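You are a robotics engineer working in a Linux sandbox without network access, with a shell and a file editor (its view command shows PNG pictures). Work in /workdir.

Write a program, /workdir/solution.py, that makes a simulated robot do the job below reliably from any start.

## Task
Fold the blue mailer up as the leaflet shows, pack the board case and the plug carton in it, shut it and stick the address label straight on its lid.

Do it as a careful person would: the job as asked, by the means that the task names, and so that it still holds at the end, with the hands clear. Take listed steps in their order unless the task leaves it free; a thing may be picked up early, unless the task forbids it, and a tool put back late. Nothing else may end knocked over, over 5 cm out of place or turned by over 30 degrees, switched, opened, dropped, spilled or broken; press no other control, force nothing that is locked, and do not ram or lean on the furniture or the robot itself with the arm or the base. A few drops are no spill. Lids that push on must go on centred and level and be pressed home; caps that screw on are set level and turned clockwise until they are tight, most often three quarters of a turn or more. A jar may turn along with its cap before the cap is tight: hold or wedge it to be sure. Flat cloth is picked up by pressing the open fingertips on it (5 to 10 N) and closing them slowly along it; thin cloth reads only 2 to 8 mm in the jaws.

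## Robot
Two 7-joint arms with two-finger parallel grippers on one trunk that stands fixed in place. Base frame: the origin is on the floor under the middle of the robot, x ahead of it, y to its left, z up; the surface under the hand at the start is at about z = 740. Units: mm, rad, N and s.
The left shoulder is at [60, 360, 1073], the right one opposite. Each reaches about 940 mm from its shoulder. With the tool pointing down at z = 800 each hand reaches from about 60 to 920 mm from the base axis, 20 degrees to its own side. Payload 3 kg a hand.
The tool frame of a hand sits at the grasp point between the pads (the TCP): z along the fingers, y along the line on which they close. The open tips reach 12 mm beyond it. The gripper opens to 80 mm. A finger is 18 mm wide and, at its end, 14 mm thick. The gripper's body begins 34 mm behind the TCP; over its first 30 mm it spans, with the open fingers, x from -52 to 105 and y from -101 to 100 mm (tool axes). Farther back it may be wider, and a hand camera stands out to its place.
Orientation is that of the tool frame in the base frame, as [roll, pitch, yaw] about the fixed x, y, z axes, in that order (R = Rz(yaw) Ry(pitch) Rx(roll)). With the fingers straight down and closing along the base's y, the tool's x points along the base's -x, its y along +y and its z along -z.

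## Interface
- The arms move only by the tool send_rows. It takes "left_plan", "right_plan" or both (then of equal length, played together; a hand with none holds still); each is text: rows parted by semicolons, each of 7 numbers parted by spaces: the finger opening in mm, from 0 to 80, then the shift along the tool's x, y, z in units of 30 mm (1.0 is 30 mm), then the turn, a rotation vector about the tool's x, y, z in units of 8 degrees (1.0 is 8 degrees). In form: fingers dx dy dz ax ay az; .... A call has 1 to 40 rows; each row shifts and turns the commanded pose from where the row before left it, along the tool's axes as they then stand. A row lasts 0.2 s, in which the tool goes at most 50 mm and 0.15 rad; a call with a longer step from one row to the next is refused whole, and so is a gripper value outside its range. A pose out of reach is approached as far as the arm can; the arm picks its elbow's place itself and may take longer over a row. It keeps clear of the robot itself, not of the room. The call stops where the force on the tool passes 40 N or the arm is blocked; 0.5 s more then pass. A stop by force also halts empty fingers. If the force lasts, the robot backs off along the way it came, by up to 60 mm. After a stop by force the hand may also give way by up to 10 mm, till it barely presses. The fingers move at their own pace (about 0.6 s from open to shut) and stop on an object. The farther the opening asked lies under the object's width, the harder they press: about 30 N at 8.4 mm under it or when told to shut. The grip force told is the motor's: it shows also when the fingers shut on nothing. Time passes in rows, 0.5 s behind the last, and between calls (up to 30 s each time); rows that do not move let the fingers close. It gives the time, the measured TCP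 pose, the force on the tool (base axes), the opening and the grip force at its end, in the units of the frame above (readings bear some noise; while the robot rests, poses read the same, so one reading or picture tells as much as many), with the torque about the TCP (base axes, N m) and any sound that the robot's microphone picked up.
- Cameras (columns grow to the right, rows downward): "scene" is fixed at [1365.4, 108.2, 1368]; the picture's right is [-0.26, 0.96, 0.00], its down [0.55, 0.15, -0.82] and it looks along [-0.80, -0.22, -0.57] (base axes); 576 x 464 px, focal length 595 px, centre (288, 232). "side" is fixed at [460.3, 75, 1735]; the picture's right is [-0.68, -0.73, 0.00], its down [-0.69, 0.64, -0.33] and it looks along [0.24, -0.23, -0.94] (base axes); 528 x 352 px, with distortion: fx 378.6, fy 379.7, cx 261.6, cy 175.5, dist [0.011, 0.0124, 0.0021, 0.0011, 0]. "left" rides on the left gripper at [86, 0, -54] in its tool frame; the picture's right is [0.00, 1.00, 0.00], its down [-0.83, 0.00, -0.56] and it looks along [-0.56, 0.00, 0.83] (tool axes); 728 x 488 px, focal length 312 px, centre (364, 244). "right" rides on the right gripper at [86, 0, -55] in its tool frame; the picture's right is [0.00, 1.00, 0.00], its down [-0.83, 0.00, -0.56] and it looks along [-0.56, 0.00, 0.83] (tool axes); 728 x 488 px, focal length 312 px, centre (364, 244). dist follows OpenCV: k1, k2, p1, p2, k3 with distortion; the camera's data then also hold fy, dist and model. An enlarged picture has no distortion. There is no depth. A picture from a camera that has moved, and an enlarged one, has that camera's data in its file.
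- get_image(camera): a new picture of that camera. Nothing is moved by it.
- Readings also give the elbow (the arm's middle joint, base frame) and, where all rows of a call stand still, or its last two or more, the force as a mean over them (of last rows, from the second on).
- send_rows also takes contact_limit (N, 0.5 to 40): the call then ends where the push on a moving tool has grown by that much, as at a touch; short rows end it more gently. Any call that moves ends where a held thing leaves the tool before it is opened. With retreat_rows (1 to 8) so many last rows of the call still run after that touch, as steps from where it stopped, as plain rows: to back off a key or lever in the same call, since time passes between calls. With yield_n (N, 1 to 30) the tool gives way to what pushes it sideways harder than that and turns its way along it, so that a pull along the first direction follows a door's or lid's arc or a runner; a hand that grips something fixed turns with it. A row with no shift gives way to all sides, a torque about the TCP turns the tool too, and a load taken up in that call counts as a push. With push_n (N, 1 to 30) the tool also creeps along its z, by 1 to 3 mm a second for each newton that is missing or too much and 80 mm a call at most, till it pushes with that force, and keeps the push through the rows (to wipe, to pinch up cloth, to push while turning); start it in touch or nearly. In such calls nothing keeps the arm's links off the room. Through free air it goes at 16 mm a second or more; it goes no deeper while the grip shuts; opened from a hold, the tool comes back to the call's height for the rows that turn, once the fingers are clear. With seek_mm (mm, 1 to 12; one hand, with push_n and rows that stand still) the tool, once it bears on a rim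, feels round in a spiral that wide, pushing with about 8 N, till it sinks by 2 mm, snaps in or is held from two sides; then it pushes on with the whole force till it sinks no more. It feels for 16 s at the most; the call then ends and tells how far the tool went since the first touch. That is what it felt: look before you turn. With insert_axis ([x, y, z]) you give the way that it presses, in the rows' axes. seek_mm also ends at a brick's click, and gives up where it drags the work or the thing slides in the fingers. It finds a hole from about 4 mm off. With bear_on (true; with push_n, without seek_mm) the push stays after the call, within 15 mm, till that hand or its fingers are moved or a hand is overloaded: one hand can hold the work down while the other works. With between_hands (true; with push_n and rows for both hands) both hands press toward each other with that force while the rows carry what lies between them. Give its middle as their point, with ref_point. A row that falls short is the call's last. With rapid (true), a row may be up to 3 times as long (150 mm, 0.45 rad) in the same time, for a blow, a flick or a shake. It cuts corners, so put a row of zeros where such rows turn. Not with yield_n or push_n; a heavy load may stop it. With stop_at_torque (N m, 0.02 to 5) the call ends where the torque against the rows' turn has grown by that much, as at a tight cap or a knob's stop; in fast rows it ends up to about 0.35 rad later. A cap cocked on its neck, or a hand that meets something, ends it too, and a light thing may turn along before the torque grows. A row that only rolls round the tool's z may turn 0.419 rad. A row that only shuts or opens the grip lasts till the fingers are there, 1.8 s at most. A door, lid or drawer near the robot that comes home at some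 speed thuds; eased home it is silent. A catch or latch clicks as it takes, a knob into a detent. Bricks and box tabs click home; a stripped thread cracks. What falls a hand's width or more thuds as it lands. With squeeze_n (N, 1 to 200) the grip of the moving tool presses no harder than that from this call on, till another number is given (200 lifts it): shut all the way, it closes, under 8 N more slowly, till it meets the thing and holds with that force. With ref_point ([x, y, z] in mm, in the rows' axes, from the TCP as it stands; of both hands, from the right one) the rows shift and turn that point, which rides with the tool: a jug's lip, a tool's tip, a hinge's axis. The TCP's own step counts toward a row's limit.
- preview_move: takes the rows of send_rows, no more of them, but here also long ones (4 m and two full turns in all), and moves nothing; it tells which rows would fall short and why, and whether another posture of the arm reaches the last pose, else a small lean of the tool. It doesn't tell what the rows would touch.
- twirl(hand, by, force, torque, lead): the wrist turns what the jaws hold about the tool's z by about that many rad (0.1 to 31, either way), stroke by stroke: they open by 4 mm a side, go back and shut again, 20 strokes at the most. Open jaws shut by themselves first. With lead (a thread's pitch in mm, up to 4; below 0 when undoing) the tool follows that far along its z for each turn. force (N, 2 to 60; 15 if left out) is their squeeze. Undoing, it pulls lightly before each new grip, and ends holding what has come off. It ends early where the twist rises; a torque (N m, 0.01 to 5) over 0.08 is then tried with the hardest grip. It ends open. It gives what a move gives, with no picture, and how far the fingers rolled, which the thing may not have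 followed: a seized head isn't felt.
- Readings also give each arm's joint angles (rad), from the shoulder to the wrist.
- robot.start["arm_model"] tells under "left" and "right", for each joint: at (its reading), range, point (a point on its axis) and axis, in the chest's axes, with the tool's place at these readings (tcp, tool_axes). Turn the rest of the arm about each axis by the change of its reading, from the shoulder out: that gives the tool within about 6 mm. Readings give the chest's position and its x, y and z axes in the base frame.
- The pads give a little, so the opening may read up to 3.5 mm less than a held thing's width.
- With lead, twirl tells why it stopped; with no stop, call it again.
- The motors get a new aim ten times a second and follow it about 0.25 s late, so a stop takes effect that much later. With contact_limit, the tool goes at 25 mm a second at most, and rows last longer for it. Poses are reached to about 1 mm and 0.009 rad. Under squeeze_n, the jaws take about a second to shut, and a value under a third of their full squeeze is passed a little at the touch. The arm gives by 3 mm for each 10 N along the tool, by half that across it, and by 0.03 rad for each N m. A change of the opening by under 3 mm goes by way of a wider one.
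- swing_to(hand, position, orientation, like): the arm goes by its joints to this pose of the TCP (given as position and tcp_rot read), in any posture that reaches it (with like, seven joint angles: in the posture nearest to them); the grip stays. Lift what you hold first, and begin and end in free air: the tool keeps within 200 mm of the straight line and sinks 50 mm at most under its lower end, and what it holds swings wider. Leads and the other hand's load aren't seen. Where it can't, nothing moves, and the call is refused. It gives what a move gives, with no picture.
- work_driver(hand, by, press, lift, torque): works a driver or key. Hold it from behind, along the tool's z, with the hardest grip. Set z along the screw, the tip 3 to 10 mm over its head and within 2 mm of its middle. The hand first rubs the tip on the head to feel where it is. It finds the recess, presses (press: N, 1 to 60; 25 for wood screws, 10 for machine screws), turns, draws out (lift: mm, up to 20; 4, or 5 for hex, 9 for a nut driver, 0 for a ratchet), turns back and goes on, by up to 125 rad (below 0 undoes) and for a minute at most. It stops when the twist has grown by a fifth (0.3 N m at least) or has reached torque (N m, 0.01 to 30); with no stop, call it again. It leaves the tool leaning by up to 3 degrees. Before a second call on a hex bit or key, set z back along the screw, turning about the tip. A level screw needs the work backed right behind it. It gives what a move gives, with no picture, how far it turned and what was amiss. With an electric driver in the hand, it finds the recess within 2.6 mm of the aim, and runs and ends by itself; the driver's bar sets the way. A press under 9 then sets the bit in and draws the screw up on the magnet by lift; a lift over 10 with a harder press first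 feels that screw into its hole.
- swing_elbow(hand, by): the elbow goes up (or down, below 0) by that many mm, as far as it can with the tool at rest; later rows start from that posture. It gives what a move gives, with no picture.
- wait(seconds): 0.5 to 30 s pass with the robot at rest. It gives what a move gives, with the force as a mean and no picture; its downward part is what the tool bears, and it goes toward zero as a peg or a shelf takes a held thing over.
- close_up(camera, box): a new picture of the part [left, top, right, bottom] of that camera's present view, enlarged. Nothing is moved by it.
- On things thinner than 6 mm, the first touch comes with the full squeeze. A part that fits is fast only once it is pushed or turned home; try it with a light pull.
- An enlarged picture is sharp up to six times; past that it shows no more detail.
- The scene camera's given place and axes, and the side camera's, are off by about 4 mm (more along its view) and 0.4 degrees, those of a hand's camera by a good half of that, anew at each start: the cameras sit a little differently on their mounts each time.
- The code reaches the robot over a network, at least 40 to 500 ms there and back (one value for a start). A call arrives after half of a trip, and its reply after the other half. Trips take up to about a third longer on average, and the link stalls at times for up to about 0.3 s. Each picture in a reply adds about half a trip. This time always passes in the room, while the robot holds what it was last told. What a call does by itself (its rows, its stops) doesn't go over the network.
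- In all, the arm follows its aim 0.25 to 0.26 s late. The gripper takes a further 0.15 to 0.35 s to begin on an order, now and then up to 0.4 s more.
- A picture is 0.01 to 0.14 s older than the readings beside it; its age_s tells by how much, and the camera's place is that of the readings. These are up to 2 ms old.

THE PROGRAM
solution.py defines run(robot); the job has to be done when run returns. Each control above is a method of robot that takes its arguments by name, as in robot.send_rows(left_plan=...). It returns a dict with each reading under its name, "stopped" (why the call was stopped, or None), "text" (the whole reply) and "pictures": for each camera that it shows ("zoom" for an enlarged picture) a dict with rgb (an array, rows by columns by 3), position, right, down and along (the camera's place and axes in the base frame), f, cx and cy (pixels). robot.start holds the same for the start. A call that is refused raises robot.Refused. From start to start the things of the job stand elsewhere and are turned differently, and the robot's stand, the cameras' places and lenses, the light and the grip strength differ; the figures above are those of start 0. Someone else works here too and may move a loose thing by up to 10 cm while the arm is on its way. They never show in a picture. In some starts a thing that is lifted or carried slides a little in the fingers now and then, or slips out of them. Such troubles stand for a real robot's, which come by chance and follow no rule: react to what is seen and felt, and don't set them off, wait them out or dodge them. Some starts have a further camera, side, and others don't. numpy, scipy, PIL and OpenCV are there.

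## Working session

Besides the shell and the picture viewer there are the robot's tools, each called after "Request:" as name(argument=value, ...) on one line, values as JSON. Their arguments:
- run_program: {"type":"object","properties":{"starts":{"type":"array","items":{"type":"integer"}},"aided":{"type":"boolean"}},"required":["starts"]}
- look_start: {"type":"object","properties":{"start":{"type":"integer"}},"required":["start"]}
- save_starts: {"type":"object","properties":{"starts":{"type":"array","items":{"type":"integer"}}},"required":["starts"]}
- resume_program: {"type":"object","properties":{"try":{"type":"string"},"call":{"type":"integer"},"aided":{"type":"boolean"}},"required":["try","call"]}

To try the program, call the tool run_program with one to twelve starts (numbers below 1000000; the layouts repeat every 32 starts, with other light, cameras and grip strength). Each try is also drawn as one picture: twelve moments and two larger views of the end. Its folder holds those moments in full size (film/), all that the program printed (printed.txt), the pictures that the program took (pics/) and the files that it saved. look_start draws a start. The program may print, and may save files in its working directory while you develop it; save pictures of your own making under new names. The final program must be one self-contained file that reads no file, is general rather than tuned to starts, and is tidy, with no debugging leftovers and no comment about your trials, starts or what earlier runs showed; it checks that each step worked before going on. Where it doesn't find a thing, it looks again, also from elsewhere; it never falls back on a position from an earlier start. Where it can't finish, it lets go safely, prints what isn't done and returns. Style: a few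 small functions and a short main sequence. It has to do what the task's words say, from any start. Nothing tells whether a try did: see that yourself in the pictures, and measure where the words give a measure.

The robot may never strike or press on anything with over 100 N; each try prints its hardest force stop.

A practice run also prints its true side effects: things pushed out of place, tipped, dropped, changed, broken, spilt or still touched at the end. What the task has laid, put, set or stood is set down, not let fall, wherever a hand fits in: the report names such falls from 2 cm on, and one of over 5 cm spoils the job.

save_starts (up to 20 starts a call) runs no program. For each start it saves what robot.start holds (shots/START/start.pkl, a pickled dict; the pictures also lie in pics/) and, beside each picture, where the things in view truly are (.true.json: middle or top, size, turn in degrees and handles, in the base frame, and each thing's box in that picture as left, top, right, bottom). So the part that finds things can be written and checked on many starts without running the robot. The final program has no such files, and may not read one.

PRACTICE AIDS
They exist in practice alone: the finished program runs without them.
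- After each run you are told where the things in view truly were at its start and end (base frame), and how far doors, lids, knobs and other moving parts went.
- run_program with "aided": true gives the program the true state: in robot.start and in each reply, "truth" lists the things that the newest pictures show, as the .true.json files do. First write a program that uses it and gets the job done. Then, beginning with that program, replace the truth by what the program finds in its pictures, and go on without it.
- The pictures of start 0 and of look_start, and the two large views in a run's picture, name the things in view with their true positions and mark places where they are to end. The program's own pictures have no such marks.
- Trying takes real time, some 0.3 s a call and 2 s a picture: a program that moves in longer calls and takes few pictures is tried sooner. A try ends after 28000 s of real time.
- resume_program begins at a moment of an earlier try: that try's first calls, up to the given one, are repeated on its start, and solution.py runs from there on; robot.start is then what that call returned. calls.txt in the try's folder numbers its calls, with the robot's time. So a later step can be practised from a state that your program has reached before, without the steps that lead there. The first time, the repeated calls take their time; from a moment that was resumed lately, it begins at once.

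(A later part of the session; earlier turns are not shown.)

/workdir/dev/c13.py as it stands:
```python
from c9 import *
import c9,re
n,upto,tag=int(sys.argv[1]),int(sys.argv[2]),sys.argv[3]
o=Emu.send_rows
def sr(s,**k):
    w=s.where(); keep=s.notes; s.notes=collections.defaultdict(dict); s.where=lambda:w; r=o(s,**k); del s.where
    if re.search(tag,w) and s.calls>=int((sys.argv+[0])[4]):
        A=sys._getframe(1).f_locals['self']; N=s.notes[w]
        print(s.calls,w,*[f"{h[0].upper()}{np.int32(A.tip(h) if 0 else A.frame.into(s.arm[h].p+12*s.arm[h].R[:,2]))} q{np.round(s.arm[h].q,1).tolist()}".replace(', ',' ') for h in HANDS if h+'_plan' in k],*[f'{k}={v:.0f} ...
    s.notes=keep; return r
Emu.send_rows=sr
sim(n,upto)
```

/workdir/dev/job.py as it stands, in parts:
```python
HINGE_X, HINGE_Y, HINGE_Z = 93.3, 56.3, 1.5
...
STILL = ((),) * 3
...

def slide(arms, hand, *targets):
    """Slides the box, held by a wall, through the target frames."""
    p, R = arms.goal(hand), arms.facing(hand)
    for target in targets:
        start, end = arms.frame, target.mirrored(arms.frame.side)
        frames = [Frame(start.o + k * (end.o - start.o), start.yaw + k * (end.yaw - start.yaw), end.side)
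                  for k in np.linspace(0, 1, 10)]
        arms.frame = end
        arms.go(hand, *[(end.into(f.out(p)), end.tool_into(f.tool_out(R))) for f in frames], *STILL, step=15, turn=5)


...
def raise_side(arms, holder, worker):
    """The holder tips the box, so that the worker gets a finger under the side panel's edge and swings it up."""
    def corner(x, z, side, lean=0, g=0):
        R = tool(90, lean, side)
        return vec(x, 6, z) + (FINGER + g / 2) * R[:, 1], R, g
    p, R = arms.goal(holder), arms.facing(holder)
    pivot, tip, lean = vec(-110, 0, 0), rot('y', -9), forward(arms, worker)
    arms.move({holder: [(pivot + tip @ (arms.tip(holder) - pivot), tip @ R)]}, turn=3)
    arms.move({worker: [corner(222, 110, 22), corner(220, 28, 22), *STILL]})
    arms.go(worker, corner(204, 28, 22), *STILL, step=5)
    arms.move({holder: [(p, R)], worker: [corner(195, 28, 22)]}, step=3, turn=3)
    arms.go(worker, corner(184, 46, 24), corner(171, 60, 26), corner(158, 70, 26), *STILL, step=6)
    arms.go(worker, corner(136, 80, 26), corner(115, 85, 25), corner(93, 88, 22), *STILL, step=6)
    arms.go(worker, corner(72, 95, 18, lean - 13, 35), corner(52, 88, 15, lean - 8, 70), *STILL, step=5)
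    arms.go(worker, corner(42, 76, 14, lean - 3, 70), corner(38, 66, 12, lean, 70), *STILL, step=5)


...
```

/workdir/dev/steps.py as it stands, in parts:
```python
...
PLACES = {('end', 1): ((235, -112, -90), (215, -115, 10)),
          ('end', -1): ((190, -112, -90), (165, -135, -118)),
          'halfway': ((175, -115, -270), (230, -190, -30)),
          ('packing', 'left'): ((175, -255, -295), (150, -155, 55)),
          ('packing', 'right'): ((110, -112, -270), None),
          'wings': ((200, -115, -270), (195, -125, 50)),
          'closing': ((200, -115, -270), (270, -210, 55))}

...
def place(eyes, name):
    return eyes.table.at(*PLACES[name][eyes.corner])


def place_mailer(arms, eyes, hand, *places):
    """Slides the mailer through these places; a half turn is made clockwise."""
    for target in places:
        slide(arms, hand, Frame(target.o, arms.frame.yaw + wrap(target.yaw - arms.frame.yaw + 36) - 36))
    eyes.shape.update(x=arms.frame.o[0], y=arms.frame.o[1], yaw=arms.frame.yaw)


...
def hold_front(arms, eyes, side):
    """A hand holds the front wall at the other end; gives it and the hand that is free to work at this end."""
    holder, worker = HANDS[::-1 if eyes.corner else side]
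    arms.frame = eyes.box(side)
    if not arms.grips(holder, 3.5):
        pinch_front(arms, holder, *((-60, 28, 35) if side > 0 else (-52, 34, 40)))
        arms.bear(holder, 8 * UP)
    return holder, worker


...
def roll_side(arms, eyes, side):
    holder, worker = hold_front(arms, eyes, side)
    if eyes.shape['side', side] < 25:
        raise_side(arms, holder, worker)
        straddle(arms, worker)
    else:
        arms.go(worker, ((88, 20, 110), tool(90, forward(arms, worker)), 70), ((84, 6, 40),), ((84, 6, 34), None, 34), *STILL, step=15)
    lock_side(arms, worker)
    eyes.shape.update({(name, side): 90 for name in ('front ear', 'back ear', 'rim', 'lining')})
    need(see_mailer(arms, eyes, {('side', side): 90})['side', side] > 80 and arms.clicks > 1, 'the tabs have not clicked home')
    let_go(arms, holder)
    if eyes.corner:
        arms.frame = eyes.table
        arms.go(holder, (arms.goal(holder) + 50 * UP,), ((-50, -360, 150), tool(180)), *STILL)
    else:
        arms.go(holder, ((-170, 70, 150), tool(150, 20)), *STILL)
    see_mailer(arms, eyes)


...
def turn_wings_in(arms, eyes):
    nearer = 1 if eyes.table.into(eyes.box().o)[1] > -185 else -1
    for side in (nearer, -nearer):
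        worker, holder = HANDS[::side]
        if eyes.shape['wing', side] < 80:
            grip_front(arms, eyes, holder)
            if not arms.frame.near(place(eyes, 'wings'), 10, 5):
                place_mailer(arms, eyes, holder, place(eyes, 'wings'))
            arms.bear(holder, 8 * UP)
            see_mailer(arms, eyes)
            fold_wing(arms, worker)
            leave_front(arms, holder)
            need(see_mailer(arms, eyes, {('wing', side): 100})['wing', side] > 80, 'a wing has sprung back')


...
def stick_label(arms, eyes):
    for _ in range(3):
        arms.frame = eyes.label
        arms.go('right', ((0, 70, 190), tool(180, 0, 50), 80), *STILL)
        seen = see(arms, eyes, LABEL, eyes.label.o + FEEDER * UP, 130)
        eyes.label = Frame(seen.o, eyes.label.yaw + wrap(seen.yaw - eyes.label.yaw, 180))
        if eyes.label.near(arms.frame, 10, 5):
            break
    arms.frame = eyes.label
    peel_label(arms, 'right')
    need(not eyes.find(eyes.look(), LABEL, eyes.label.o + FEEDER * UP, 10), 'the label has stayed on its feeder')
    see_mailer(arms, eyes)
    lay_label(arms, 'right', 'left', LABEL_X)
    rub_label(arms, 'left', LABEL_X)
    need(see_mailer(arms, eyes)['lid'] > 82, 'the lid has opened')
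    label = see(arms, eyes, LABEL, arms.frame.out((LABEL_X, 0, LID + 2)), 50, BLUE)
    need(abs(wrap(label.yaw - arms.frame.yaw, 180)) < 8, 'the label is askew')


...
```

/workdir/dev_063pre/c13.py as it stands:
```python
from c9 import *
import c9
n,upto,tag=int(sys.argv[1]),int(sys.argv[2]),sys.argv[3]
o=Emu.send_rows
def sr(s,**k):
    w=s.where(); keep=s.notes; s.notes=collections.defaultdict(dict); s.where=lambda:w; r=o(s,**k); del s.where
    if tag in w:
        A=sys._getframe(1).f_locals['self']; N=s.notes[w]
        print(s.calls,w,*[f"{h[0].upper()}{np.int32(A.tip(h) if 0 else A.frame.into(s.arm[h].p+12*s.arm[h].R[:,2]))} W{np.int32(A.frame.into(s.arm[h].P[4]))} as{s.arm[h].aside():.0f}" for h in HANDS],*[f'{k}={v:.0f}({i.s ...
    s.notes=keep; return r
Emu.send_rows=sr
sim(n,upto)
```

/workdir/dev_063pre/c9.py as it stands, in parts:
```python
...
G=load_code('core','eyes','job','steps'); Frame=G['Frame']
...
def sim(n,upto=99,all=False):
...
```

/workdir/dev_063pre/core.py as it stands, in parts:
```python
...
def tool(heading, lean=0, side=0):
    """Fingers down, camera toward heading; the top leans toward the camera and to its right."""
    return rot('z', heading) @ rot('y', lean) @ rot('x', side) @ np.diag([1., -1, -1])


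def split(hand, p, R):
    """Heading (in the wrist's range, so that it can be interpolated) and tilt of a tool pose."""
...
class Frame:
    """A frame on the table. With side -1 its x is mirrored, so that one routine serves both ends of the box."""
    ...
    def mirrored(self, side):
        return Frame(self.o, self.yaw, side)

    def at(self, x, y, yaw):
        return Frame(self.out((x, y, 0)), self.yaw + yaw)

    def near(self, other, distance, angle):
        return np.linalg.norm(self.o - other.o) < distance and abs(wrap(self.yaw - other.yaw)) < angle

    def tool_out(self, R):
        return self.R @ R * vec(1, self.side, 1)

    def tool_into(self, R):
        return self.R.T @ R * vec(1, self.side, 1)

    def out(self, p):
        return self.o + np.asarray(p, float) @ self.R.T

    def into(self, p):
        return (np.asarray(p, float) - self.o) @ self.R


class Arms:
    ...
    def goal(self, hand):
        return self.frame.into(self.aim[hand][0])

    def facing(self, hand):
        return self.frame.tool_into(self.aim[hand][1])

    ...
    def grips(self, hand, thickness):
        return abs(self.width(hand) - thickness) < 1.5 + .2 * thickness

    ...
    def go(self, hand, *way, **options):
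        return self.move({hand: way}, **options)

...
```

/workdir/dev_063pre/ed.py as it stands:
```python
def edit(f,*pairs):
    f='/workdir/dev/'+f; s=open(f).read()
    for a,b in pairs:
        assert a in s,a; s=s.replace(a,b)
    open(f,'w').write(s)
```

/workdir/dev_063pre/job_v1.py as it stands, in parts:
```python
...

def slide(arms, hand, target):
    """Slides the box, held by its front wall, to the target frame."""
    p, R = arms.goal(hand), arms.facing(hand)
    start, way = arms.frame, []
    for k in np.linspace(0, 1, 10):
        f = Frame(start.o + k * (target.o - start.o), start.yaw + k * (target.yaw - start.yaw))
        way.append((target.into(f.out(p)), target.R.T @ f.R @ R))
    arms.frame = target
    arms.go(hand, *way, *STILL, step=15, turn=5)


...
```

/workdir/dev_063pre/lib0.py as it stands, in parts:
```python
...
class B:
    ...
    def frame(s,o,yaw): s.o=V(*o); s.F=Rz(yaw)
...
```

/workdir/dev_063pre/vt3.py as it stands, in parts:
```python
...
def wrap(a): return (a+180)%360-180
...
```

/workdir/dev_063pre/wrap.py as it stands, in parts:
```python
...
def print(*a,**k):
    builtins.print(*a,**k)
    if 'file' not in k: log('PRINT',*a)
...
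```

```bash
cd /workdir/dev; cat > /tmp/e1.py <<'E'
from ed import edit
edit('steps.py',("""          'wings': ((200, -115, -270), (195, -125, 50)),
""","""          ('wing', 1): ((200, -115, -270), (195, -125, 50)),
          ('wing', -1): ((200, -115, -270), (240, -135, 50)),
"""),
("""            if not arms.frame.near(place(eyes, 'wings'), 10, 5):
                place_mailer(arms, eyes, holder, place(eyes, 'wings'))""","""            if not arms.frame.near(place(eyes, ('wing', side)), 10, 5):
                place_mailer(arms, eyes, holder, place(eyes, ('wing', side)))"""),
("(165, -135, -118)","(175, -135, -108)"),("(150, -155, 55)","(168, -150, 55)"),
("((-50, -360, 150), tool(180))","((-90, -400, 150), tool(180))"))
E
PYTHONPATH=$PYTHONPATH:. python3 /tmp/e1.py; cd ..; W=1600 dev/em 18 27; cd dev;export OMP_NUM_THREADS=1 OPENBLAS_NUM_THREADS=1; python3 c13.py 14 9 'fetch|draw|stand_by|take|pack' 150 | cut -c1-170
```

```text
== 18 t1022 calls 344['l', 'l'] fold_front crease_back: feeder=10(r.palm#12) fold_front raise_front: arms=18(palm/palm#27) table=1(l.palm#27) roll_side1 straddle: card=8(l.wrist#86) roll_side1 lock_side: card=-2(l.wrist#87) roll_side1 let_go: arms=35(shoulder/fore#107) roll_side1 roll_side: arms=25(shoulder/wrist#108) turn_ears_in-1 slide: card=9(l.wrist#111) turn_ears_in-1 pinch_front: reach=-5(r#115) turn_ears_in-1 fold_ears: joint=5(lq7#127) roll_side-1 raise_side: jump=-79(lq3#134) joint=1(lq7#134) roll_side-1 let_go: reach=-6(r#177) turn_round pinch_side: card=-7(l.wrist#179) turn_round slide: joint=0(lq1#182) card=-6(l.wrist#181) turn_round let_go: joint=0(lq1#183) turn_round turn_round: joint=11(lq3#184) pack54 stand_by: joint=11(lq3#185) pack54 fetch: joint=3(lq3#186) pack54 take: joint=0(lq3#188) pack54 pack: joint=7(lq3#191) pack54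 put_in: joint=9(lq3#199) pack40 take: joint=9(lq3#208) pack40 pack: joint=1(lq3#211) pack40 put_in: jump=-62(lq5#225) joint=0(lq3#214) turn_wings_in grip_front: joint=0(lq3#245) turn_wings_in pinch_front: joint=11(lq4#246) turn_wings_in slide: joint=0(lq3#248) turn_wings_in fold_wing: joint=1(lq3#242) turn_wings_in let_go: joint=2(lq3#260) turn_wings_in leave_front: joint=0(lq3#261) shut_lid grip_front: joint=0(lq3#262) shut_lid slide: joint=9(lq3#265) shut_lid let_go: joint=10(lq3#266) shut_lid leave_front: joint=12(lq3#267) shut_lid swing_lid: arms=37(wrist/wrist#273) joint=10(lq3#270) shut_lid crease_flap: arms=20(wrist/wrist#277) shut_lid tuck_flap: arms=31(wrist/wrist#293)
== 27 t1024 calls 344['l', 'l'] fold_front lift_edge: arms=33(cam/wrist#17) fold_front raise_front: arms=18(palm/palm#25) table=1(l.palm#25) roll_side1 raise_side: carton=3(l.fing#73) roll_side1 straddle: card=13(l.wrist#82) roll_side1 lock_side: card=2(l.wrist#84) turn_ears_in-1 slide: card=9(l.wrist#108) turn_ears_in-1 pinch_front: reach=-12(r#111) card=15(r.wrist#112) roll_side-1 raise_side: reach=-5(r#132) jump=-128(lq3#130) joint=6(lq7#130) roll_side-1 let_go: reach=-13(r#173) turn_round pinch_side: card=-7(l.wrist#175) turn_round slide: joint=1(lq1#177) card=-6(l.wrist#177) turn_round let_go: joint=2(lq1#179) pack54 fetch: joint=0(lq1#182) pack54 take: joint=0(lq1#183) pack40 fetch: joint=2(lq3#202) pack40 take: joint=0(lq3#204) pack40 pack: joint=10(lq3#207) turn_wings_in grip_front: joint=0(lq3#246) turn_wings_in slide: joint=10(lq3#249) turn_wings_in fold_wing: joint=1(lq3#243) feeder=1(r.cam#260) turn_wings_in let_go: joint=11(lq3#261) shut_lid grip_front: joint=0(lq3#263) stick_label rub_label: joint=2(lq3#344)
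165 stand_by<fetch L[379 -59 120] q[2.2 -0.6 -2.2 2.1 -0.7 0.8 0.6]
167 fetch<pack L[776 214 112] q[2.6 -1.0 -2.2 1.7 -1.2 0.6 -1.9] card=3(l.wrist)
169 fetch<pack L[808 184 110] q[2.8 -0.9 -2.5 1.6 -1.0 0.5 -2.6] joint=4(lq1) card=-16(l.wrist)
171 draw_nearer<draw L[874 153  30] q[2.9 -1.5 -2.2 1.0 -1.4 0.7 -2.6] joint=0(lq1) card=-27(l.fore)
173 draw_nearer<draw L[874 153  17] q[2.9 -1.5 -2.1 1.0 -1.4 0.7 -2.6] joint=0(lq1) card=-27(l.fore)
175 draw_nearer<draw L[874 153 112] q[2.8 -1.3 -2.1 1.1 -1.4 0.8 -2.6] joint=3(lq1) card=-23(l.fore)
177 fetch<pack L[803 193 105] q[2.8 -1.2 -2.2 1.2 -0.9 1.1 -0.8] joint=6(lq1)
179 take<take L[803 193  29] q[2.8 -1.3 -2.3 1.1 -0.9 1.0 -0.8] joint=2(lq1)
181 take<take L[803 193   5] q[2.9 -1.3 -2.3 1.1 -0.9 1.0 -0.8] joint=0(lq1) card=11(l.fore)
183 take<take L[803 193   5] q[2.9 -1.3 -2.3 1.1 -0.9 1.0 -0.8]
185 take<take L[802 193  91] q[2.8 -1.2 -2.3 1.2 -0.8 1.1 -0.8] joint=1(lq1)
187 pack<sim L[255  10  91] q[2.0 -0.2 -2.2 2.7 -0.6 0.3 0.5] joint=11(lq1)
188 put_in<pack L[-29   5  79] q[2.8 -0.5 -2.4 2.3 -0.8 0.6 1.2] joint=7(lq1)
190 put_in<pack L[-28   6  25] q[2.8 -0.7 -2.4 2.2 -1.0 0.5 1.4] joint=2(lq1)
192 put_in<pack L[-28   6  19] q[2.9 -0.7 -2.5 2.2 -1.0 0.5 1.4] joint=0(lq1) cardh=5(l.palm)
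194 put_in<pack L[-28   6  17] q[2.9 -0.7 -2.5 2.2 -1.0 0.5 1.4] joint=0(lq1) cardh=4(l.palm)
196 put_in<pack L[-29   6  15] q[2.9 -0.7 -2.5 2.2 -1.0 0.5 1.4] joint=0(lq1) cardh=2(l.palm)
198 put_in<pack L[-29   6  13] q[2.9 -0.7 -2.5 2.2 -1.0 0.5 1.4] joint=0(lq1) cardh=-0(l.palm)
200 put_in<pack L[-29   6  11] q[2.9 -0.7 -2.5 2.2 -1.0 0.5 1.4] joint=0(lq1) cardh=-2(l.palm)
202 put_in<pack L[-29   6   9] q[2.9 -0.7 -2.5 2.2 -1.0 0.5 1.4] joint=0(lq1) cardh=-4(l.palm)
204 put_in<pack L[-29   6   9] q[2.9 -0.7 -2.5 2.2 -1.0 0.5 1.4]
206 put_in<pack L[-29  16  99] q[2.7 -0.5 -2.2 2.3 -0.8 0.6 1.2] joint=6(lq1)
208 pack<sim L[255  10  97] q[2.1 -0.2 -2.2 2.7 -0.4 0.3 0.4]
== 14 t636 calls 208
['l']
  roll_side-1 lock_side<lock: joint=6(lq1#136)
  turn_round let_go<carry_round: joint=7(lq1#162)
  pack54 fetch: joint=4(lq1#170) card=-16(l.wrist#170)
  pack54 draw_nearer<draw: joint=0(lq1#172) card=-27(l.fore#172)
  pack54 take<take: joint=0(lq1#182) card=11(l.fore#182)
  pack54 put_in: joint=0(lq1#195)
```

```bash
cd /workdir/dev; cat > /tmp/e1.py <<'E'
from ed import edit
edit('steps.py',("(175, -135, -108)","(165, -135, -118)"))
edit('job.py',("""    def corner(x, z, side, lean=0, g=0):
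        R = tool(90, lean, side)""","""    def corner(x, z, side, less=13, g=0):
        R = tool(90, lean - less, side)"""),
("corner(72, 95, 18, lean - 13, 35), corner(52, 88, 15, lean - 8, 70)","corner(72, 95, 18, 13, 35), corner(52, 88, 15, 8, 70)"),
("corner(42, 76, 14, lean - 3, 70), corner(38, 66, 12, lean, 70)","corner(42, 76, 14, 3, 70), corner(38, 66, 12, 0, 70)"))
E
PYTHONPATH=$PYTHONPATH:. python3 /tmp/e1.py; cd ..; W=1600 dev/em 18 27 14 6 16 0
```

```text
== 18 t1037 calls 354['l', 'l'] fold_front crease_back: feeder=10(r.palm#12) fold_front raise_front: arms=18(palm/palm#27) table=1(l.palm#27) roll_side1 straddle: card=8(l.wrist#86) roll_side1 lock_side: card=-2(l.wrist#87) roll_side1 let_go: arms=35(shoulder/fore#107) roll_side1 roll_side: arms=25(shoulder/wrist#108) turn_ears_in-1 slide: card=9(l.wrist#111) turn_ears_in-1 fold_ears: joint=4(lq7#127) roll_side-1 raise_side: jump=-91(lq1#134) joint=1(lq7#134) turn_round pinch_side: card=-9(l.wrist#180) turn_round slide: card=-9(l.wrist#182) turn_wings_in grip_front: joint=8(lq4#241) turn_wings_in pinch_front: jump=-47(lq5#242) joint=9(lq4#242) shut_lid pinch_front: jump=-73(lq3#258) stick_label stick_label: arms=10(shoulder/wrist#302) stick_label peel_label: arms=10(shoulder/l6#304)
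== 27 t989 calls 321['l', 'l'] fold_front lift_edge: arms=33(cam/wrist#17) fold_front raise_front: arms=18(palm/palm#25) table=1(l.palm#25) roll_side1 raise_side: carton=3(l.fing#73) roll_side1 straddle: card=13(l.wrist#82) roll_side1 lock_side: card=2(l.wrist#84) turn_ears_in-1 slide: card=9(l.wrist#107) roll_side-1 raise_side: jump=-90(lq1#130) joint=0(lq7#130) turn_round pinch_side: card=-9(l.wrist#164) turn_round slide: card=-9(l.wrist#166) turn_wings_in fold_wing: feeder=1(r.cam#238) shut_lid swing_lid: arms=34(wrist/wrist#252) shut_lid crease_flap: arms=20(wrist/wrist#256) shut_lid tuck_flap: arms=20(wrist/wrist#273)
== 14 t1051 calls 345['l', 'l'] fold_front lift_edge: arms=25(cam/wrist#18) fold_front raise_front: arms=9(palm/palm#26) table=1(l.palm#26) turn_ears_in-1 slide: card=9(l.wrist#100) roll_side-1 raise_side: joint=0(lq7#123) turn_round pinch_side: card=-7(l.wrist#156) turn_round slide: card=-6(l.wrist#158) pack54 fetch: card=-8(l.wrist#166) pack54 draw_nearer: card=-24(l.fore#168) shut_lid crease_flap: arms=16(wrist/wrist#282) shut_lid tuck_flap: arms=28(wrist/wrist#294)
== 6 t1001 calls 324['r', 'l'] fold_front raise_front: arms=9(palm/palm#28) table=1(l.palm#28)
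== 16 t1006 calls 328['r', 'l'] fold_front crease_back: arms=26(cam/wrist#18) fold_front lift_edge: arms=-1(cam/wrist#17) fold_front raise_front: arms=9(palm/palm#25) table=1(l.palm#25) fold_back raise_back: label=9(l.palm#30) roll_side1 raise_side: joint=1(rq7#67) roll_side1 let_go: card=12(l.wrist#98) shut_lid crease_flap: arms=8(wrist/wrist#269)
== 0 t1008 calls 323['r', 'r'] fold_front lift_edge: arms=34(cam/wrist#18) fold_front raise_front: arms=9(palm/palm#26) table=1(l.palm#26) turn_ears_in1 slide: card=4(l.wrist#47) turn_ears_in1 let_go: card=11(l.wrist#48)
```

```bash
cd /workdir/dev; cat > c16.py <<'E'
from c9 import *
import c9
n=int(sys.argv[1]); key=eval(sys.argv[2]); upto=int(sys.argv[3]); pat=sys.argv[4]
import io,re,contextlib
for v in sys.argv[5:]:
    P=G['PLACES']; P[key]=(P[key][0],eval(v)); b=io.StringIO()
    with contextlib.redirect_stdout(b): sim(n,upto)
    print(n,v,' |'.join(l.strip() for l in b.getvalue().split('\n') if re.search(pat,l))[:600],flush=True)
E
export OMP_NUM_THREADS=1 OPENBLAS_NUM_THREADS=1
python3 c16.py 14 "('packing','left')" 11 'pack|turn_round|wings' 140,-105,45 110,-130,70 100,-130,50 &
python3 c16.py 14 "('packing','left')" 11 'pack|turn_round|wings' 120,-110,55 110,-150,85 120,-120,30; wait
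```

```text
14 140,-105,45 turn_round pinch_side<carry_round: card=-7(l.wrist#156) |turn_round slide<place_mailer: card=-6(l.wrist#158) |pack54 draw_nearer<draw: card=12(l.fore#168)
14 120,-110,55 turn_round pinch_side<carry_round: card=-7(l.wrist#156) |turn_round slide<place_mailer: card=-6(l.wrist#158) |turn_wings_in grip_front: joint=0(lq3#229) |turn_wings_in pinch_front<grip_front: joint=1(lq1#230) |turn_wings_in slide<place_mailer: joint=3(lq1#234) |turn_wings_in fold_wing: joint=3(lq3#226) |turn_wings_in let_go<leave_front: joint=8(lq1#246)
14 110,-150,85 turn_round pinch_side<carry_round: card=-7(l.wrist#156) |turn_round slide<place_mailer: card=-6(l.wrist#158) |turn_round let_go<carry_round: arms=29(wrist/wrist#162) |turn_round turn_round<sim: joint=3(lq4#164) |pack54 stand_by<fetch: jump=-51(lq5#166) joint=11(lq4#166) cardh=-6(l.palm#166) |pack54 draw_nearer<draw: card=12(l.fore#171) |pack54 pack<sim: jump=-52(lq1#202) joint=0(lq4#178) |pack54 put_in: joint=0(lq1#186) card=-3(l.wrist#196) |pack40 stand_by<fetch: joint=11(lq4#204) cardh=4(l.palm#204) |pack40 fetch: joint=0(lq1#216) |pack40 draw_nearer<draw: joint=0(lq1#212) |pack40 take<take:
14 110,-130,70 turn_round pinch_side<carry_round: card=-7(l.wrist#156) |turn_round slide<place_mailer: card=-6(l.wrist#158) |turn_round turn_round<sim: joint=7(lq4#163) |pack54 stand_by<fetch: jump=-45(lq5#164) cardh=0(l.palm#164) |pack54 pack<sim: jump=-47(lq5#176) joint=4(lq4#176) |pack54 put_in: joint=7(lq4#178) |pack40 stand_by<fetch: jump=-49(lq1#199) |pack40 fetch: joint=1(lq1#211) |pack40 draw_nearer<draw: joint=0(lq1#207) |pack40 take<take: joint=0(lq1#212) |pack40 pack<sim: jump=-55(lq5#240) joint=1(lq4#220) |pack40 put_in: joint=5(lq4#221) |turn_wings_in grip_front: joint=0(lq3#262) |turn_wings_in 
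14 120,-120,30 turn_round pinch_side<carry_round: card=-7(l.wrist#156) |turn_round slide<place_mailer: card=-6(l.wrist#158) |pack54 fetch: card=11(l.wrist#166) |pack54 draw_nearer<draw: card=7(l.fore#168)
14 100,-130,50 turn_round pinch_side<carry_round: card=-7(l.wrist#156) |turn_round slide<place_mailer: card=-6(l.wrist#158)
```

```bash
cd /workdir/dev; cat > /tmp/e1.py <<'E'
from ed import edit
edit('steps.py',("(168, -150, 55)","(168, -142, 52)"),
("""    return eyes.table.at(*PLACES[name][eyes.corner])
""","""    x, y, yaw = PLACES[name][eyes.corner]
    if eyes.corner and name == ('packing', 'left'):      # as far from the items as the feeder allows
        x -= np.interp(eyes.table.into(eyes.label.o)[1], (-325, -300), (65, 0))
    return eyes.table.at(x, y, yaw)
"""),("((0, 70, 190), tool(180, 0, 50), 80)","((0, 52, 165), tool(180, 0, 50), 80)"),("(240, -135, 50)","(250, -135, 54)"))
E
PYTHONPATH=$PYTHONPATH:. python3 /tmp/e1.py; cd ..; W=1600 dev/em 18 27 14 | sed 's/fold_front[^=]*=[^ ]* //g'; cd dev;export OMP_NUM_THREADS=1 OPENBLAS_NUM_THREADS=1; python3 c13.py 30 4 'raise_back|pinch_front|slide|let_go' 26 | cut -c1-210
```

```text
== 18 t1038 calls 355['l', 'l'] table=1(l.palm#27) roll_side1 straddle: card=8(l.wrist#86) roll_side1 lock_side: card=-2(l.wrist#87) roll_side1 let_go: arms=35(shoulder/fore#107) roll_side1 roll_side: arms=25(shoulder/wrist#108) turn_ears_in-1 slide: card=9(l.wrist#111) turn_ears_in-1 fold_ears: joint=4(lq7#127) roll_side-1 raise_side: jump=-91(lq1#134) joint=1(lq7#134) turn_round pinch_side: card=-9(l.wrist#180) turn_round slide: card=-9(l.wrist#182) turn_wings_in grip_front: joint=8(lq4#241) turn_wings_in pinch_front: joint=9(lq4#242) shut_lid pinch_front: jump=-70(lq5#258) shut_lid slide: arms=39(fore/wrist#262) shut_lid let_go: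 arms=39(fore/wrist#263) shut_lid swing_lid: arms=32(wrist/wrist#273) shut_lid crease_flap: arms=28(wrist/wrist#274) shut_lid tuck_flap: arms=30(wrist/wrist#305)
== 27 t989 calls 321['l', 'l'] table=1(l.palm#25) roll_side1 raise_side: carton=3(l.fing#73) roll_side1 straddle: card=13(l.wrist#82) roll_side1 lock_side: card=2(l.wrist#84) turn_ears_in-1 slide: card=9(l.wrist#107) roll_side-1 raise_side: jump=-90(lq1#130) joint=0(lq7#130) turn_round pinch_side: card=-9(l.wrist#164) turn_round slide: card=-9(l.wrist#166) shut_lid swing_lid: arms=34(wrist/wrist#252) shut_lid crease_flap: arms=20(wrist/wrist#256) shut_lid tuck_flap: arms=20(wrist/wrist#273)
== 14 t1082 calls 365['l', 'l'] table=1(l.palm#26) turn_ears_in-1 slide: card=9(l.wrist#100) roll_side-1 raise_side: joint=0(lq7#123) turn_round pinch_side: card=-7(l.wrist#156) turn_round slide: card=-6(l.wrist#158) shut_lid crease_flap: arms=18(wrist/wrist#287) shut_lid tuck_flap: arms=34(wrist/wrist#307)
28 raise_back<fold_back L[  -5 -267   74] q[1.2 0.2 -0.3 2.6 0.2 0.3 0.5] R[-196   27   16] q[-0.1 0.5 0.3 2.3 0.0 0.5 -1.0]
29 raise_back<fold_back R[-196   27    0] q[-0.1 0.5 0.3 2.3 0.0 0.5 -1.0] feeder=4(r.palm)
30 raise_back<fold_back L[ -5 -63 188] q[1.7 0.5 -1.1 2.2 -1.3 -0.1 1.8] arms=39(palm/wrist)
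32 raise_back<fold_back L[ -5 -21  55] q[1.6 1.1 -1.1 2.0 -0.9 -0.5 1.8] arms=31(palm/wrist) joint=9(lq6)
34 raise_back<fold_back L[-5 -8 30] q[1.0 0.7 -0.3 2.0 -0.6 -0.0 1.0]
35 raise_back<fold_back L[-5 -6 28] q[0.9 0.7 -0.3 2.0 -0.6 -0.0 1.0]
36 raise_back<fold_back L[-5 -5 25] q[0.9 0.7 -0.2 2.0 -0.6 0.0 0.9]
37 raise_back<fold_back L[-5 -4 22] q[0.8 0.7 -0.2 2.0 -0.5 0.1 0.9]
38 raise_back<fold_back L[-5 -3 19] q[0.8 0.7 -0.1 1.9 -0.5 0.1 0.9]
39 raise_back<fold_back L[-4 -2 15] q[0.8 0.8 -0.1 1.9 -0.5 0.1 0.9]
40 raise_back<fold_back L[  -9 -199  260] q[2.2 -0.4 -1.3 2.3 -0.5 1.0 0.9]
42 raise_back<fold_back R[-169   69  120] q[-0.1 0.3 0.3 2.3 -0.1 0.6 -0.9]
43 pinch_front<hold_front L[-59  65  35] q[2.8 -1.3 -2.1 1.5 -0.8 0.8 -1.1] joint=4(lq1) card=6(l.wrist) cardh=-15(l.palm)
45 pinch_front<hold_front L[-60  56  34] q[2.8 -1.3 -2.1 1.6 -0.8 0.8 -1.1] joint=7(lq1) card=8(l.wrist)
47 slide<place_mailer L[-60  56  35] q[2.6 -1.2 -2.2 1.7 -0.8 0.6 -0.9] joint=8(lq1)
== 30 t249 calls 65
[]
  fold_back raise_back: arms=39(palm/wrist#31) card=-20(l.wrist#33) cardh=-14(l.cam#33)
  turn_ears_in1 pinch_front<hold_front: joint=4(lq1#44) card=6(l.wrist#44)
```

```bash
cd /workdir/dev; cat > /tmp/e1.py <<'E'
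from ed import edit
edit('steps.py',("""    if not arms.grips(holder, 3.5):
        pinch_front""","""    if not arms.grips(holder, 3.5):
        if arms.goal(holder)[1] < -HINGE_Y and arms.goal(holder)[2] > 200:      # behind the upright lid
            arms.go(holder, ((-180, -90, 250),), ((-180, 60, 170), tool(180, 20)))
        pinch_front"""),
("""    for target in places:
        slide(arms, hand, Frame(target.o, arms.frame.yaw + wrap(target.yaw - arms.frame.yaw + 36) - 36))
""","""    for target in places:
        slide(arms, hand, target)
"""),
('''"""Slides the mailer through these places; a half turn is made clockwise."""''','''"""Slides the mailer through these places."""'''))
edit('job.py',('''def slide(arms, hand, *targets):
    """Slides the box, held by a wall, through the target frames."""
    p, R = arms.goal(hand), arms.facing(hand)
    for target in targets:
        start, end = arms.frame, target.mirrored(arms.frame.side)
        frames = [Frame(start.o + k * (end.o - start.o), start.yaw + k * (end.yaw - start.yaw), end.side)
                  for k in np.linspace(0, 1, 10)]
        arms.frame = end
        arms.go(hand, *[(end.into(f.out(p)), end.tool_into(f.tool_out(R))) for f in frames], *STILL, step=15, turn=5)
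''','''def slide(arms, hand, target):
    """Slides the box, held by a wall, to the target frame; a half turn is made clockwise."""
    p, R, start = arms.goal(hand), arms.facing(hand), arms.frame
    turn = wrap(target.yaw - start.yaw + 36) - 36
    frames = [Frame(start.o + k * (target.o - start.o), start.yaw + k * turn, start.side) for k in np.linspace(0, 1, 10)]
    arms.frame = end = frames[-1]
    arms.go(hand, *[(end.into(f.out(p)), end.tool_into(f.tool_out(R))) for f in frames], *STILL, step=15, turn=5)
'''))
E
PYTHONPATH=$PYTHONPATH:. python3 /tmp/e1.py; cd ..; W=900 dev/em 30 18 27 0 | sed 's/fold_front[^=]*=[^ ]* //g'; cat dev/dbg.py dev/wrap.py; cat lg lc sm
```

```text
== 30 t1124 calls 414['r', 'r'] table=1(r.palm#24) fold_back raise_back: arms=31(palm/wrist#32) joint=9(lq6#32) feeder=4(r.palm#29) card=-20(l.wrist#33) cardh=-14(l.cam#33) turn_ears_in1 hold_front: joint=7(lq1#44) turn_ears_in1 pinch_front: joint=1(lq1#45) card=3(l.wrist#45) turn_ears_in1 slide: joint=5(lq1#49) card=13(l.wrist#49) roll_side1 let_go: joint=6(lq1#101) roll_side1 roll_side: joint=6(lq1#103) turn_ears_in-1 fold_ears: joint=0(lq1#123) roll_side-1 raise_side: joint=1(lq1#150) roll_side-1 straddle: joint=0(lq1#154) roll_side-1 lock_side: joint=0(lq1#171) turn_round turn_round: joint=2(lq1#209) pack54 stand_by: joint=1(lq1#210) pack40 fetch: joint=10(rq7#243) pack40 draw_nearer: joint=11(rq7#244) turn_wings_in grip_front: joint=0(lq1#293) turn_wings_in pinch_front: joint=1(lq1#295) turn_wings_in fold_wing: joint=0(lq1#286) turn_wings
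== 18 t1040 calls 356['l', 'l'] table=1(l.palm#27) roll_side1 straddle: card=8(l.wrist#87) roll_side1 lock_side: card=-2(l.wrist#88) roll_side1 roll_side: arms=38(shoulder/wrist#109) turn_ears_in-1 slide: card=9(l.wrist#112) turn_ears_in-1 pinch_front: card=15(r.wrist#117) turn_ears_in-1 fold_ears: joint=4(lq7#128) roll_side-1 raise_side: jump=-91(lq1#135) joint=1(lq7#135) turn_round pinch_side: card=-9(l.wrist#181) turn_round slide: card=-9(l.wrist#183) turn_wings_in grip_front: joint=8(lq4#242) turn_wings_in pinch_front: joint=9(lq4#243) shut_lid pinch_front: jump=-70(lq5#259) shut_lid swing_lid: arms=38(wrist/wrist#274) shut_lid crease_flap: arms=35(wrist/wrist#275) shut_lid tuck_flap: arms=37(wrist/wrist#308)
== 27 t991 calls 322['l', 'l'] table=1(l.palm#25) roll_side1 raise_side: carton=3(l.fing#74) roll_side1 straddle: card=13(l.wrist#83) roll_side1 lock_side: card=2(l.wrist#85) turn_ears_in-1 slide: card=9(l.wrist#108) roll_side-1 raise_side: jump=-90(lq1#131) joint=0(lq7#131) turn_round pinch_side: card=-9(l.wrist#165) turn_round slide: card=-9(l.wrist#167) shut_lid swing_lid: arms=38(wrist/wrist#253) shut_lid crease_flap: arms=24(wrist/wrist#257) shut_lid tuck_flap: arms=24(wrist/wrist#274)
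== 0 t1007 calls 323['r', 'r'] table=1(l.palm#26) turn_ears_in1 slide: card=4(l.wrist#47) turn_ears_in1 let_go: card=11(l.wrist#48)

# ---------------------------------------------------------------- development only
import sys, time, pickle, json
np.set_printoptions(precision=1,suppress=True,linewidth=200)
LOG=open('log.txt','w')
def log(*a): print(*a,file=LOG,flush=True)
SHORT={'front wall':'F','back wall':'B','lid':'L','tuck flap':'T','left lid wing':'wl','right lid wing':'wr','left back ear':'ebl','right back ear':'ebr','left front ear':'efl','right front ear':'efr','left outer wall':'Ol','right outer wall':'Or','left wall top':'Tl','right wall top':'Tr','left inner wall':'Il','right inner wall':'Ir'}
TRUE={}; QLOG=[]; MAXCALLS=[1500]
RANGE=np.array([[-2.86,2.86],[-1.73,1.73],[-2.86,2.86],[0.105,3.04],[-2.86,2.86],[-0.576,3.124],[-3.648,2.077]])
class Spy:
    def __init__(s,robot):
        s.robot=robot; s.start=robot.start; s.Refused=robot.Refused; s.n=0; s.arms=None; s.last={}; s.eat(robot.start)
    def eat(s,r):
        for t in r.get('truth') or []: TRUE[SHORT.get(t['name'].replace('blue mailer ',''),t['name'])]=t
    def truth(s,full=False):
        o=[]
        for n,t in sorted(TRUE.items()):
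            if n in SHORT.values():
                v=f"{t['now']:.0f}".replace('-0','0')
                if (full and v!='0') or abs(float(v)-float(s.last.get(n,0)))>1: o.append(f'{n}={v}'); s.last[n]=v
            elif n in('blue mailer','board case','plug carton','address label'):
                v=f"{[int(x) for x in t['centre']]}/{(t['yaw']+360)%360-180:.0f}/{t['tilt']}".replace(' ','')
                if v!=s.last.get(n): o.append(n.split()[1][0].upper()+v); s.last[n]=v
        return ' '.join(o)
    def __getattr__(s,name):
        def call(**k):
            f=sys._getframe(1); tags=[]
            while f and f.f_code.co_name!='run' and len(tags)<9:
                if f.f_code.co_name not in('move','play','go','<lambda>','<listcomp>','<dictcomp>'): tags.append(f.f_code.co_name)
                f=f.f_back
            assert s.n<MAXCALLS[0],'too many calls'
            r=getattr(s.robot,name)(**k); s.n+=1; s.eat(r); a=s.arms
            t=f"#{s.n} {'<'.join(tags[:2])} "
            if name=='send_rows' and a:
                a.now=r; t+=f"t{r['time']:.0f} "
                for h in HANDS:
                    if h+'_plan' in k: t+=f"{h[0].upper()}{a.tip(h)} g{a.width(h):.0f} f{a.force(h)} "
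                    elif np.linalg.norm(a.force(h))>2.5: t+=f"f{h[0]}{np.round(a.force(h)).astype(int)} "
                for h in HANDS:
                    q=np.array(r[h+'_joint angles']); m=np.minimum(q-RANGE[:,0],RANGE[:,1]-q)
                    if h+'_plan' in k and (m.min()<.25 or abs(q[2])>.6 or q[1]<.1 or QLOG): t+=f"q{np.round(q,1)} "
                extra=[l for l in r['text'].split('\n') if not l.startswith(('time','left_','right_','chest','left joints','right joints')) and l!=r['stopped']]
                t=' '.join(t.split()).replace('[ ','[')+' '+s.truth()+' '+(r['stopped'] or '')+' '+' | '.join(extra)[:200]
            elif name=='swing_elbow': h=k['hand']; t+=f"elbow {h} t{r['time']:.0f} {np.round(a.now[h+'_joint angles'],1)} -> {np.round(r[h+'_joint angles'],1)} {r['stopped'] or ''}"
            else: t+=name+' '+str(k.get('camera',''))+' '+s.truth()
            log(t); return r
        return call
def begin(robot):
    spy=Spy(robot); a=Arms(spy); spy.arms=a
    if 'blue mailer' not in TRUE: spy.get_image(camera='scene')
    if 'blue mailer' in TRUE: a.frame=true_frame()
    return a
def true_frame():
    t=TRUE['blue mailer']; return Frame((*t['centre'][:2],740),(t['yaw']+360)%360-180)
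def ang(k): return TRUE[k]['now']
def snap(a,cam='scene',size=200,at=(0,0,40)):
    """enlarged picture around a point of the box frame"""
    if cam in HANDS: return a.robot.get_image(camera=cam)
    c=CAMS.get(cam) or a.robot.get_image(camera=cam)['pictures'][cam]; CAMS[cam]=c
    d=a.frame.out(at)-c['position']; z=d@c['along']; u=c['cx']+c['f']*(d@c['right'])/z; v=c['cy']+c['f']*(d@c['down'])/z; w=size*c['f']/z
    H,W=c['rgb'].shape[:2]
    return a.robot.close_up(camera=cam,box=[int(max(0,u-w)),int(max(0,v-.8*w)),int(min(W,u+w)),int(min(H,v+.8*w))])
CAMS={}
def sync(a):
    a.robot.get_image(camera='side'); a.robot.get_image(camera='scene'); a.frame=true_frame().mirrored(a.frame.side); log(a.robot.truth(True))

def peek(a,hand,p,size=25):
    """zoom of a hand camera on a box-frame point"""
    c=a.robot.get_image(camera=hand)['pictures'][hand]
    d=a.frame.out(p)-c['position']; z=d@c['along']; u=c['cx']+c['f']*(d@c['right'])/z; v=c['cy']+c['f']*(d@c['down'])/z; w=size*c['f']/z
    return a.robot.close_up(camera=hand,box=[int(max(0,u-w)),int(max(0,v-.67*w)),int(min(728,u+w)),int(min(488,v+.67*w))])

import builtins, traceback
def print(*a,**k):
    builtins.print(*a,**k)
    if 'file' not in k: log('PRINT',*a)
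def nm(k): return k if isinstance(k,str) else k[0].replace(' ear','E')+('+' if k[1]>0 else '-')
def instrument(spy):
    o0,o1,o2,o3,o4=Arms.__init__,Eyes.find_mailer,Eyes.find,Eyes.find_blank,fine_fit
    last={}
    def ff(*a,**k):
        r=o4(*a,**k); last.setdefault('q',[]).append(round(float(r[1]),2)); return r
    globals()['fine_fit']=ff
    def init(s,r): o0(s,r); spy.arms=s
    def shape(s):
        t=TRUE.get('blue mailer'); h=s.shape; q=last.pop('q',0)
        if not h: return f'none q{q}'
        e=f" err({h['x']-t['centre'][0]:.0f},{h['y']-t['centre'][1]:.0f},{wrap(h['yaw']-t['yaw']-180):.1f})" if t else ''
        return f"({h['x']:.0f},{h['y']:.0f},{h['yaw']:.0f}){e} q{q} "+' '.join(f'{nm(k)}={v:.0f}' for k,v in h.items() if k not in('x','y','yaw') and v and k[0] not in('rim','lining'))+' || '+spy.truth(True)
    def fm(s,v,ex): t=time.process_time(); r=o1(s,v,ex); log(f'SEE mailer {r} cpu{time.process_time()-t:.0f}',shape(s)); return r
    def fb(s,v): t=time.process_time(); r=o3(s,v); log(f'SEE blank {r} cpu{time.process_time()-t:.0f}',shape(s)); return r
    def fi(s,v,name,near,within,ground=WOOD):
        t0=time.process_time(); ms=[match(w,name,near+PRINTS[name][0]*UP,within,ground) for w in v]; t=TRUE.get(name); f=max(ms,key=lambda m:m[0])[1]
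        e=f" err({f.o[0]-t['centre'][0]:.0f},{f.o[1]-t['centre'][1]:.0f},{wrap(f.yaw-t['yaw'],180):.1f})" if t else ''
        log(f'SEE {name} cpu{time.process_time()-t0:.0f} ({f.o[0]:.0f},{f.o[1]:.0f},{f.yaw:.0f}){e}',[round(float(m[0]),2) for m in ms])
        om=globals()['match']; it=iter(ms); globals()['match']=lambda *a:next(it)
        try: return o2(s,v,name,near,within,ground)
        finally: globals()['match']=om
    Arms.__init__,Eyes.find_mailer,Eyes.find,Eyes.find_blank=init,fm,fi,fb
    def wrapstep(i,f):
        def job(arms,eyes,*d):
            log(f'STEP {i} {f.__name__}{d} call {spy.n} t{arms.now["time"]:.0f}',f'table {eyes.table.o[:2]} {eyes.table.yaw:.0f}' if i==1 else '')
            fr=lambda f:f and (f.o,f.yaw,f.side)
            pickle.dump(dict(step=i,shape=eyes.shape,fixes=eyes.fixes,table=fr(eyes.table),label=fr(eyes.label),frame=fr(arms.frame),aim=arms.aim,off=arms.off),open(f'state{spy.n}.pkl','wb'))
            try: f(arms,eyes,*d)
            except (Trouble,spy.Refused): raise
            except Exception: log(traceback.format_exc()); raise
        return job
    globals()['STEPS']=tuple((n,wrapstep(i,f),*d) for i,(n,f,*d) in enumerate(STEPS))
real_run=run
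def run(robot):
    spy=Spy(robot); instrument(spy); real_run(spy); snap_end(spy)
def snap_end(spy):
    spy.get_image(camera='scene'); log('END',spy.truth(True))
#!/bin/bash
# lg START [pattern] [width] [RUN]
d=$(ls -d /workdir/runs/${4:-*}_start$1 | tail -1)
grep -E "${2:-.}" $d/log.txt | sed 's/the force on the tool changed by as much.*/touch/; s/stops so far.*//; s/hardest press.*//; s/<job//' | cut -c1-${3:-200}
#!/bin/bash
# lc START lo hi [width] : calls lo..hi, compact
d=$(ls -d /workdir/runs/${RUN:-*}_start$1 | tail -1)
awk -v lo=$2 -v hi=$3 '/^#/{n=substr($1,2)+0} n>=lo&&n<=hi' $d/log.txt | grep -v get_image | sed -E 's/the force on the tool changed by as much.*/touch/; s/stops so far.*//; s/hardest press.*//; s/<(job|fold_front|fold_back|shut_lid|stick_label|roll_side|turn_ears_in|pack|turn_wing_in)//; s/ C\[[^ ]*//g; s/\|\|.*//; s/([0-9])\.[0-9]?([] ])/\1\2/g; s/; the commanded pose.*//' | ( [ -z "$Q" ] && sed -E 's/ q\[[^]]*\]//g' || cat ) | tr -s ' ' | cut -c1-${4:-170}
#!/usr/bin/env python3
# sm RUN : max force per routine and start, remarks
import sys,re,glob,collections,numpy as np
ds=sorted(glob.glob(f'/workdir/runs/{sys.argv[1]}_start*'),key=lambda d:int(d.split('start')[-1])); tab=collections.OrderedDict(); rem=[]
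for d in ds:
    n=d.split('start')[-1]; step=''
    for l in open(d+'/log.txt'):
        if l.startswith('STEP'): step=l.split()[1]
        if l.startswith('PRINT Tr') or l.startswith('PRINT Not'): rem.append(f'{n}: {l[6:150].strip()}')
        if not l.startswith('#'): continue
        tag=l.split()[1].split('<'); w=tag[0] if tag[0] not in('bear','press','raise_elbow','nudge','stand') else tag[-1]
        fs=[np.linalg.norm([float(x) for x in m.split()]) for m in re.findall(r'f[lr]?\[([^\]]*)\]',l)]
        if fs: k=f'{step}.{w}'; tab.setdefault(k,{}); tab[k][n]=max(tab[k].get(n,0),max(fs))
        m=re.search(r'(out of reach|limit at|blocked|leans|lean|left the tool|thud|forearm).{0,70}',l)
        if m: rem.append(f'{n}: {l.split()[0]} {w} {m.group(0)}')
lim=float(sys.argv[2]) if len(sys.argv)>2 else 12
print('  '.join(f"{k} {'/'.join(f'{v.get(d.split('start')[-1],0):.0f}' for d in ds)}" for k,v in tab.items() if max(v.values())>lim))
print('\n'.join(rem[:40]))
```

```bash
cd /workdir; rm -rf dev_063; cp -r dev dev_063; ./mk dbg
```

```text
(no output)
```

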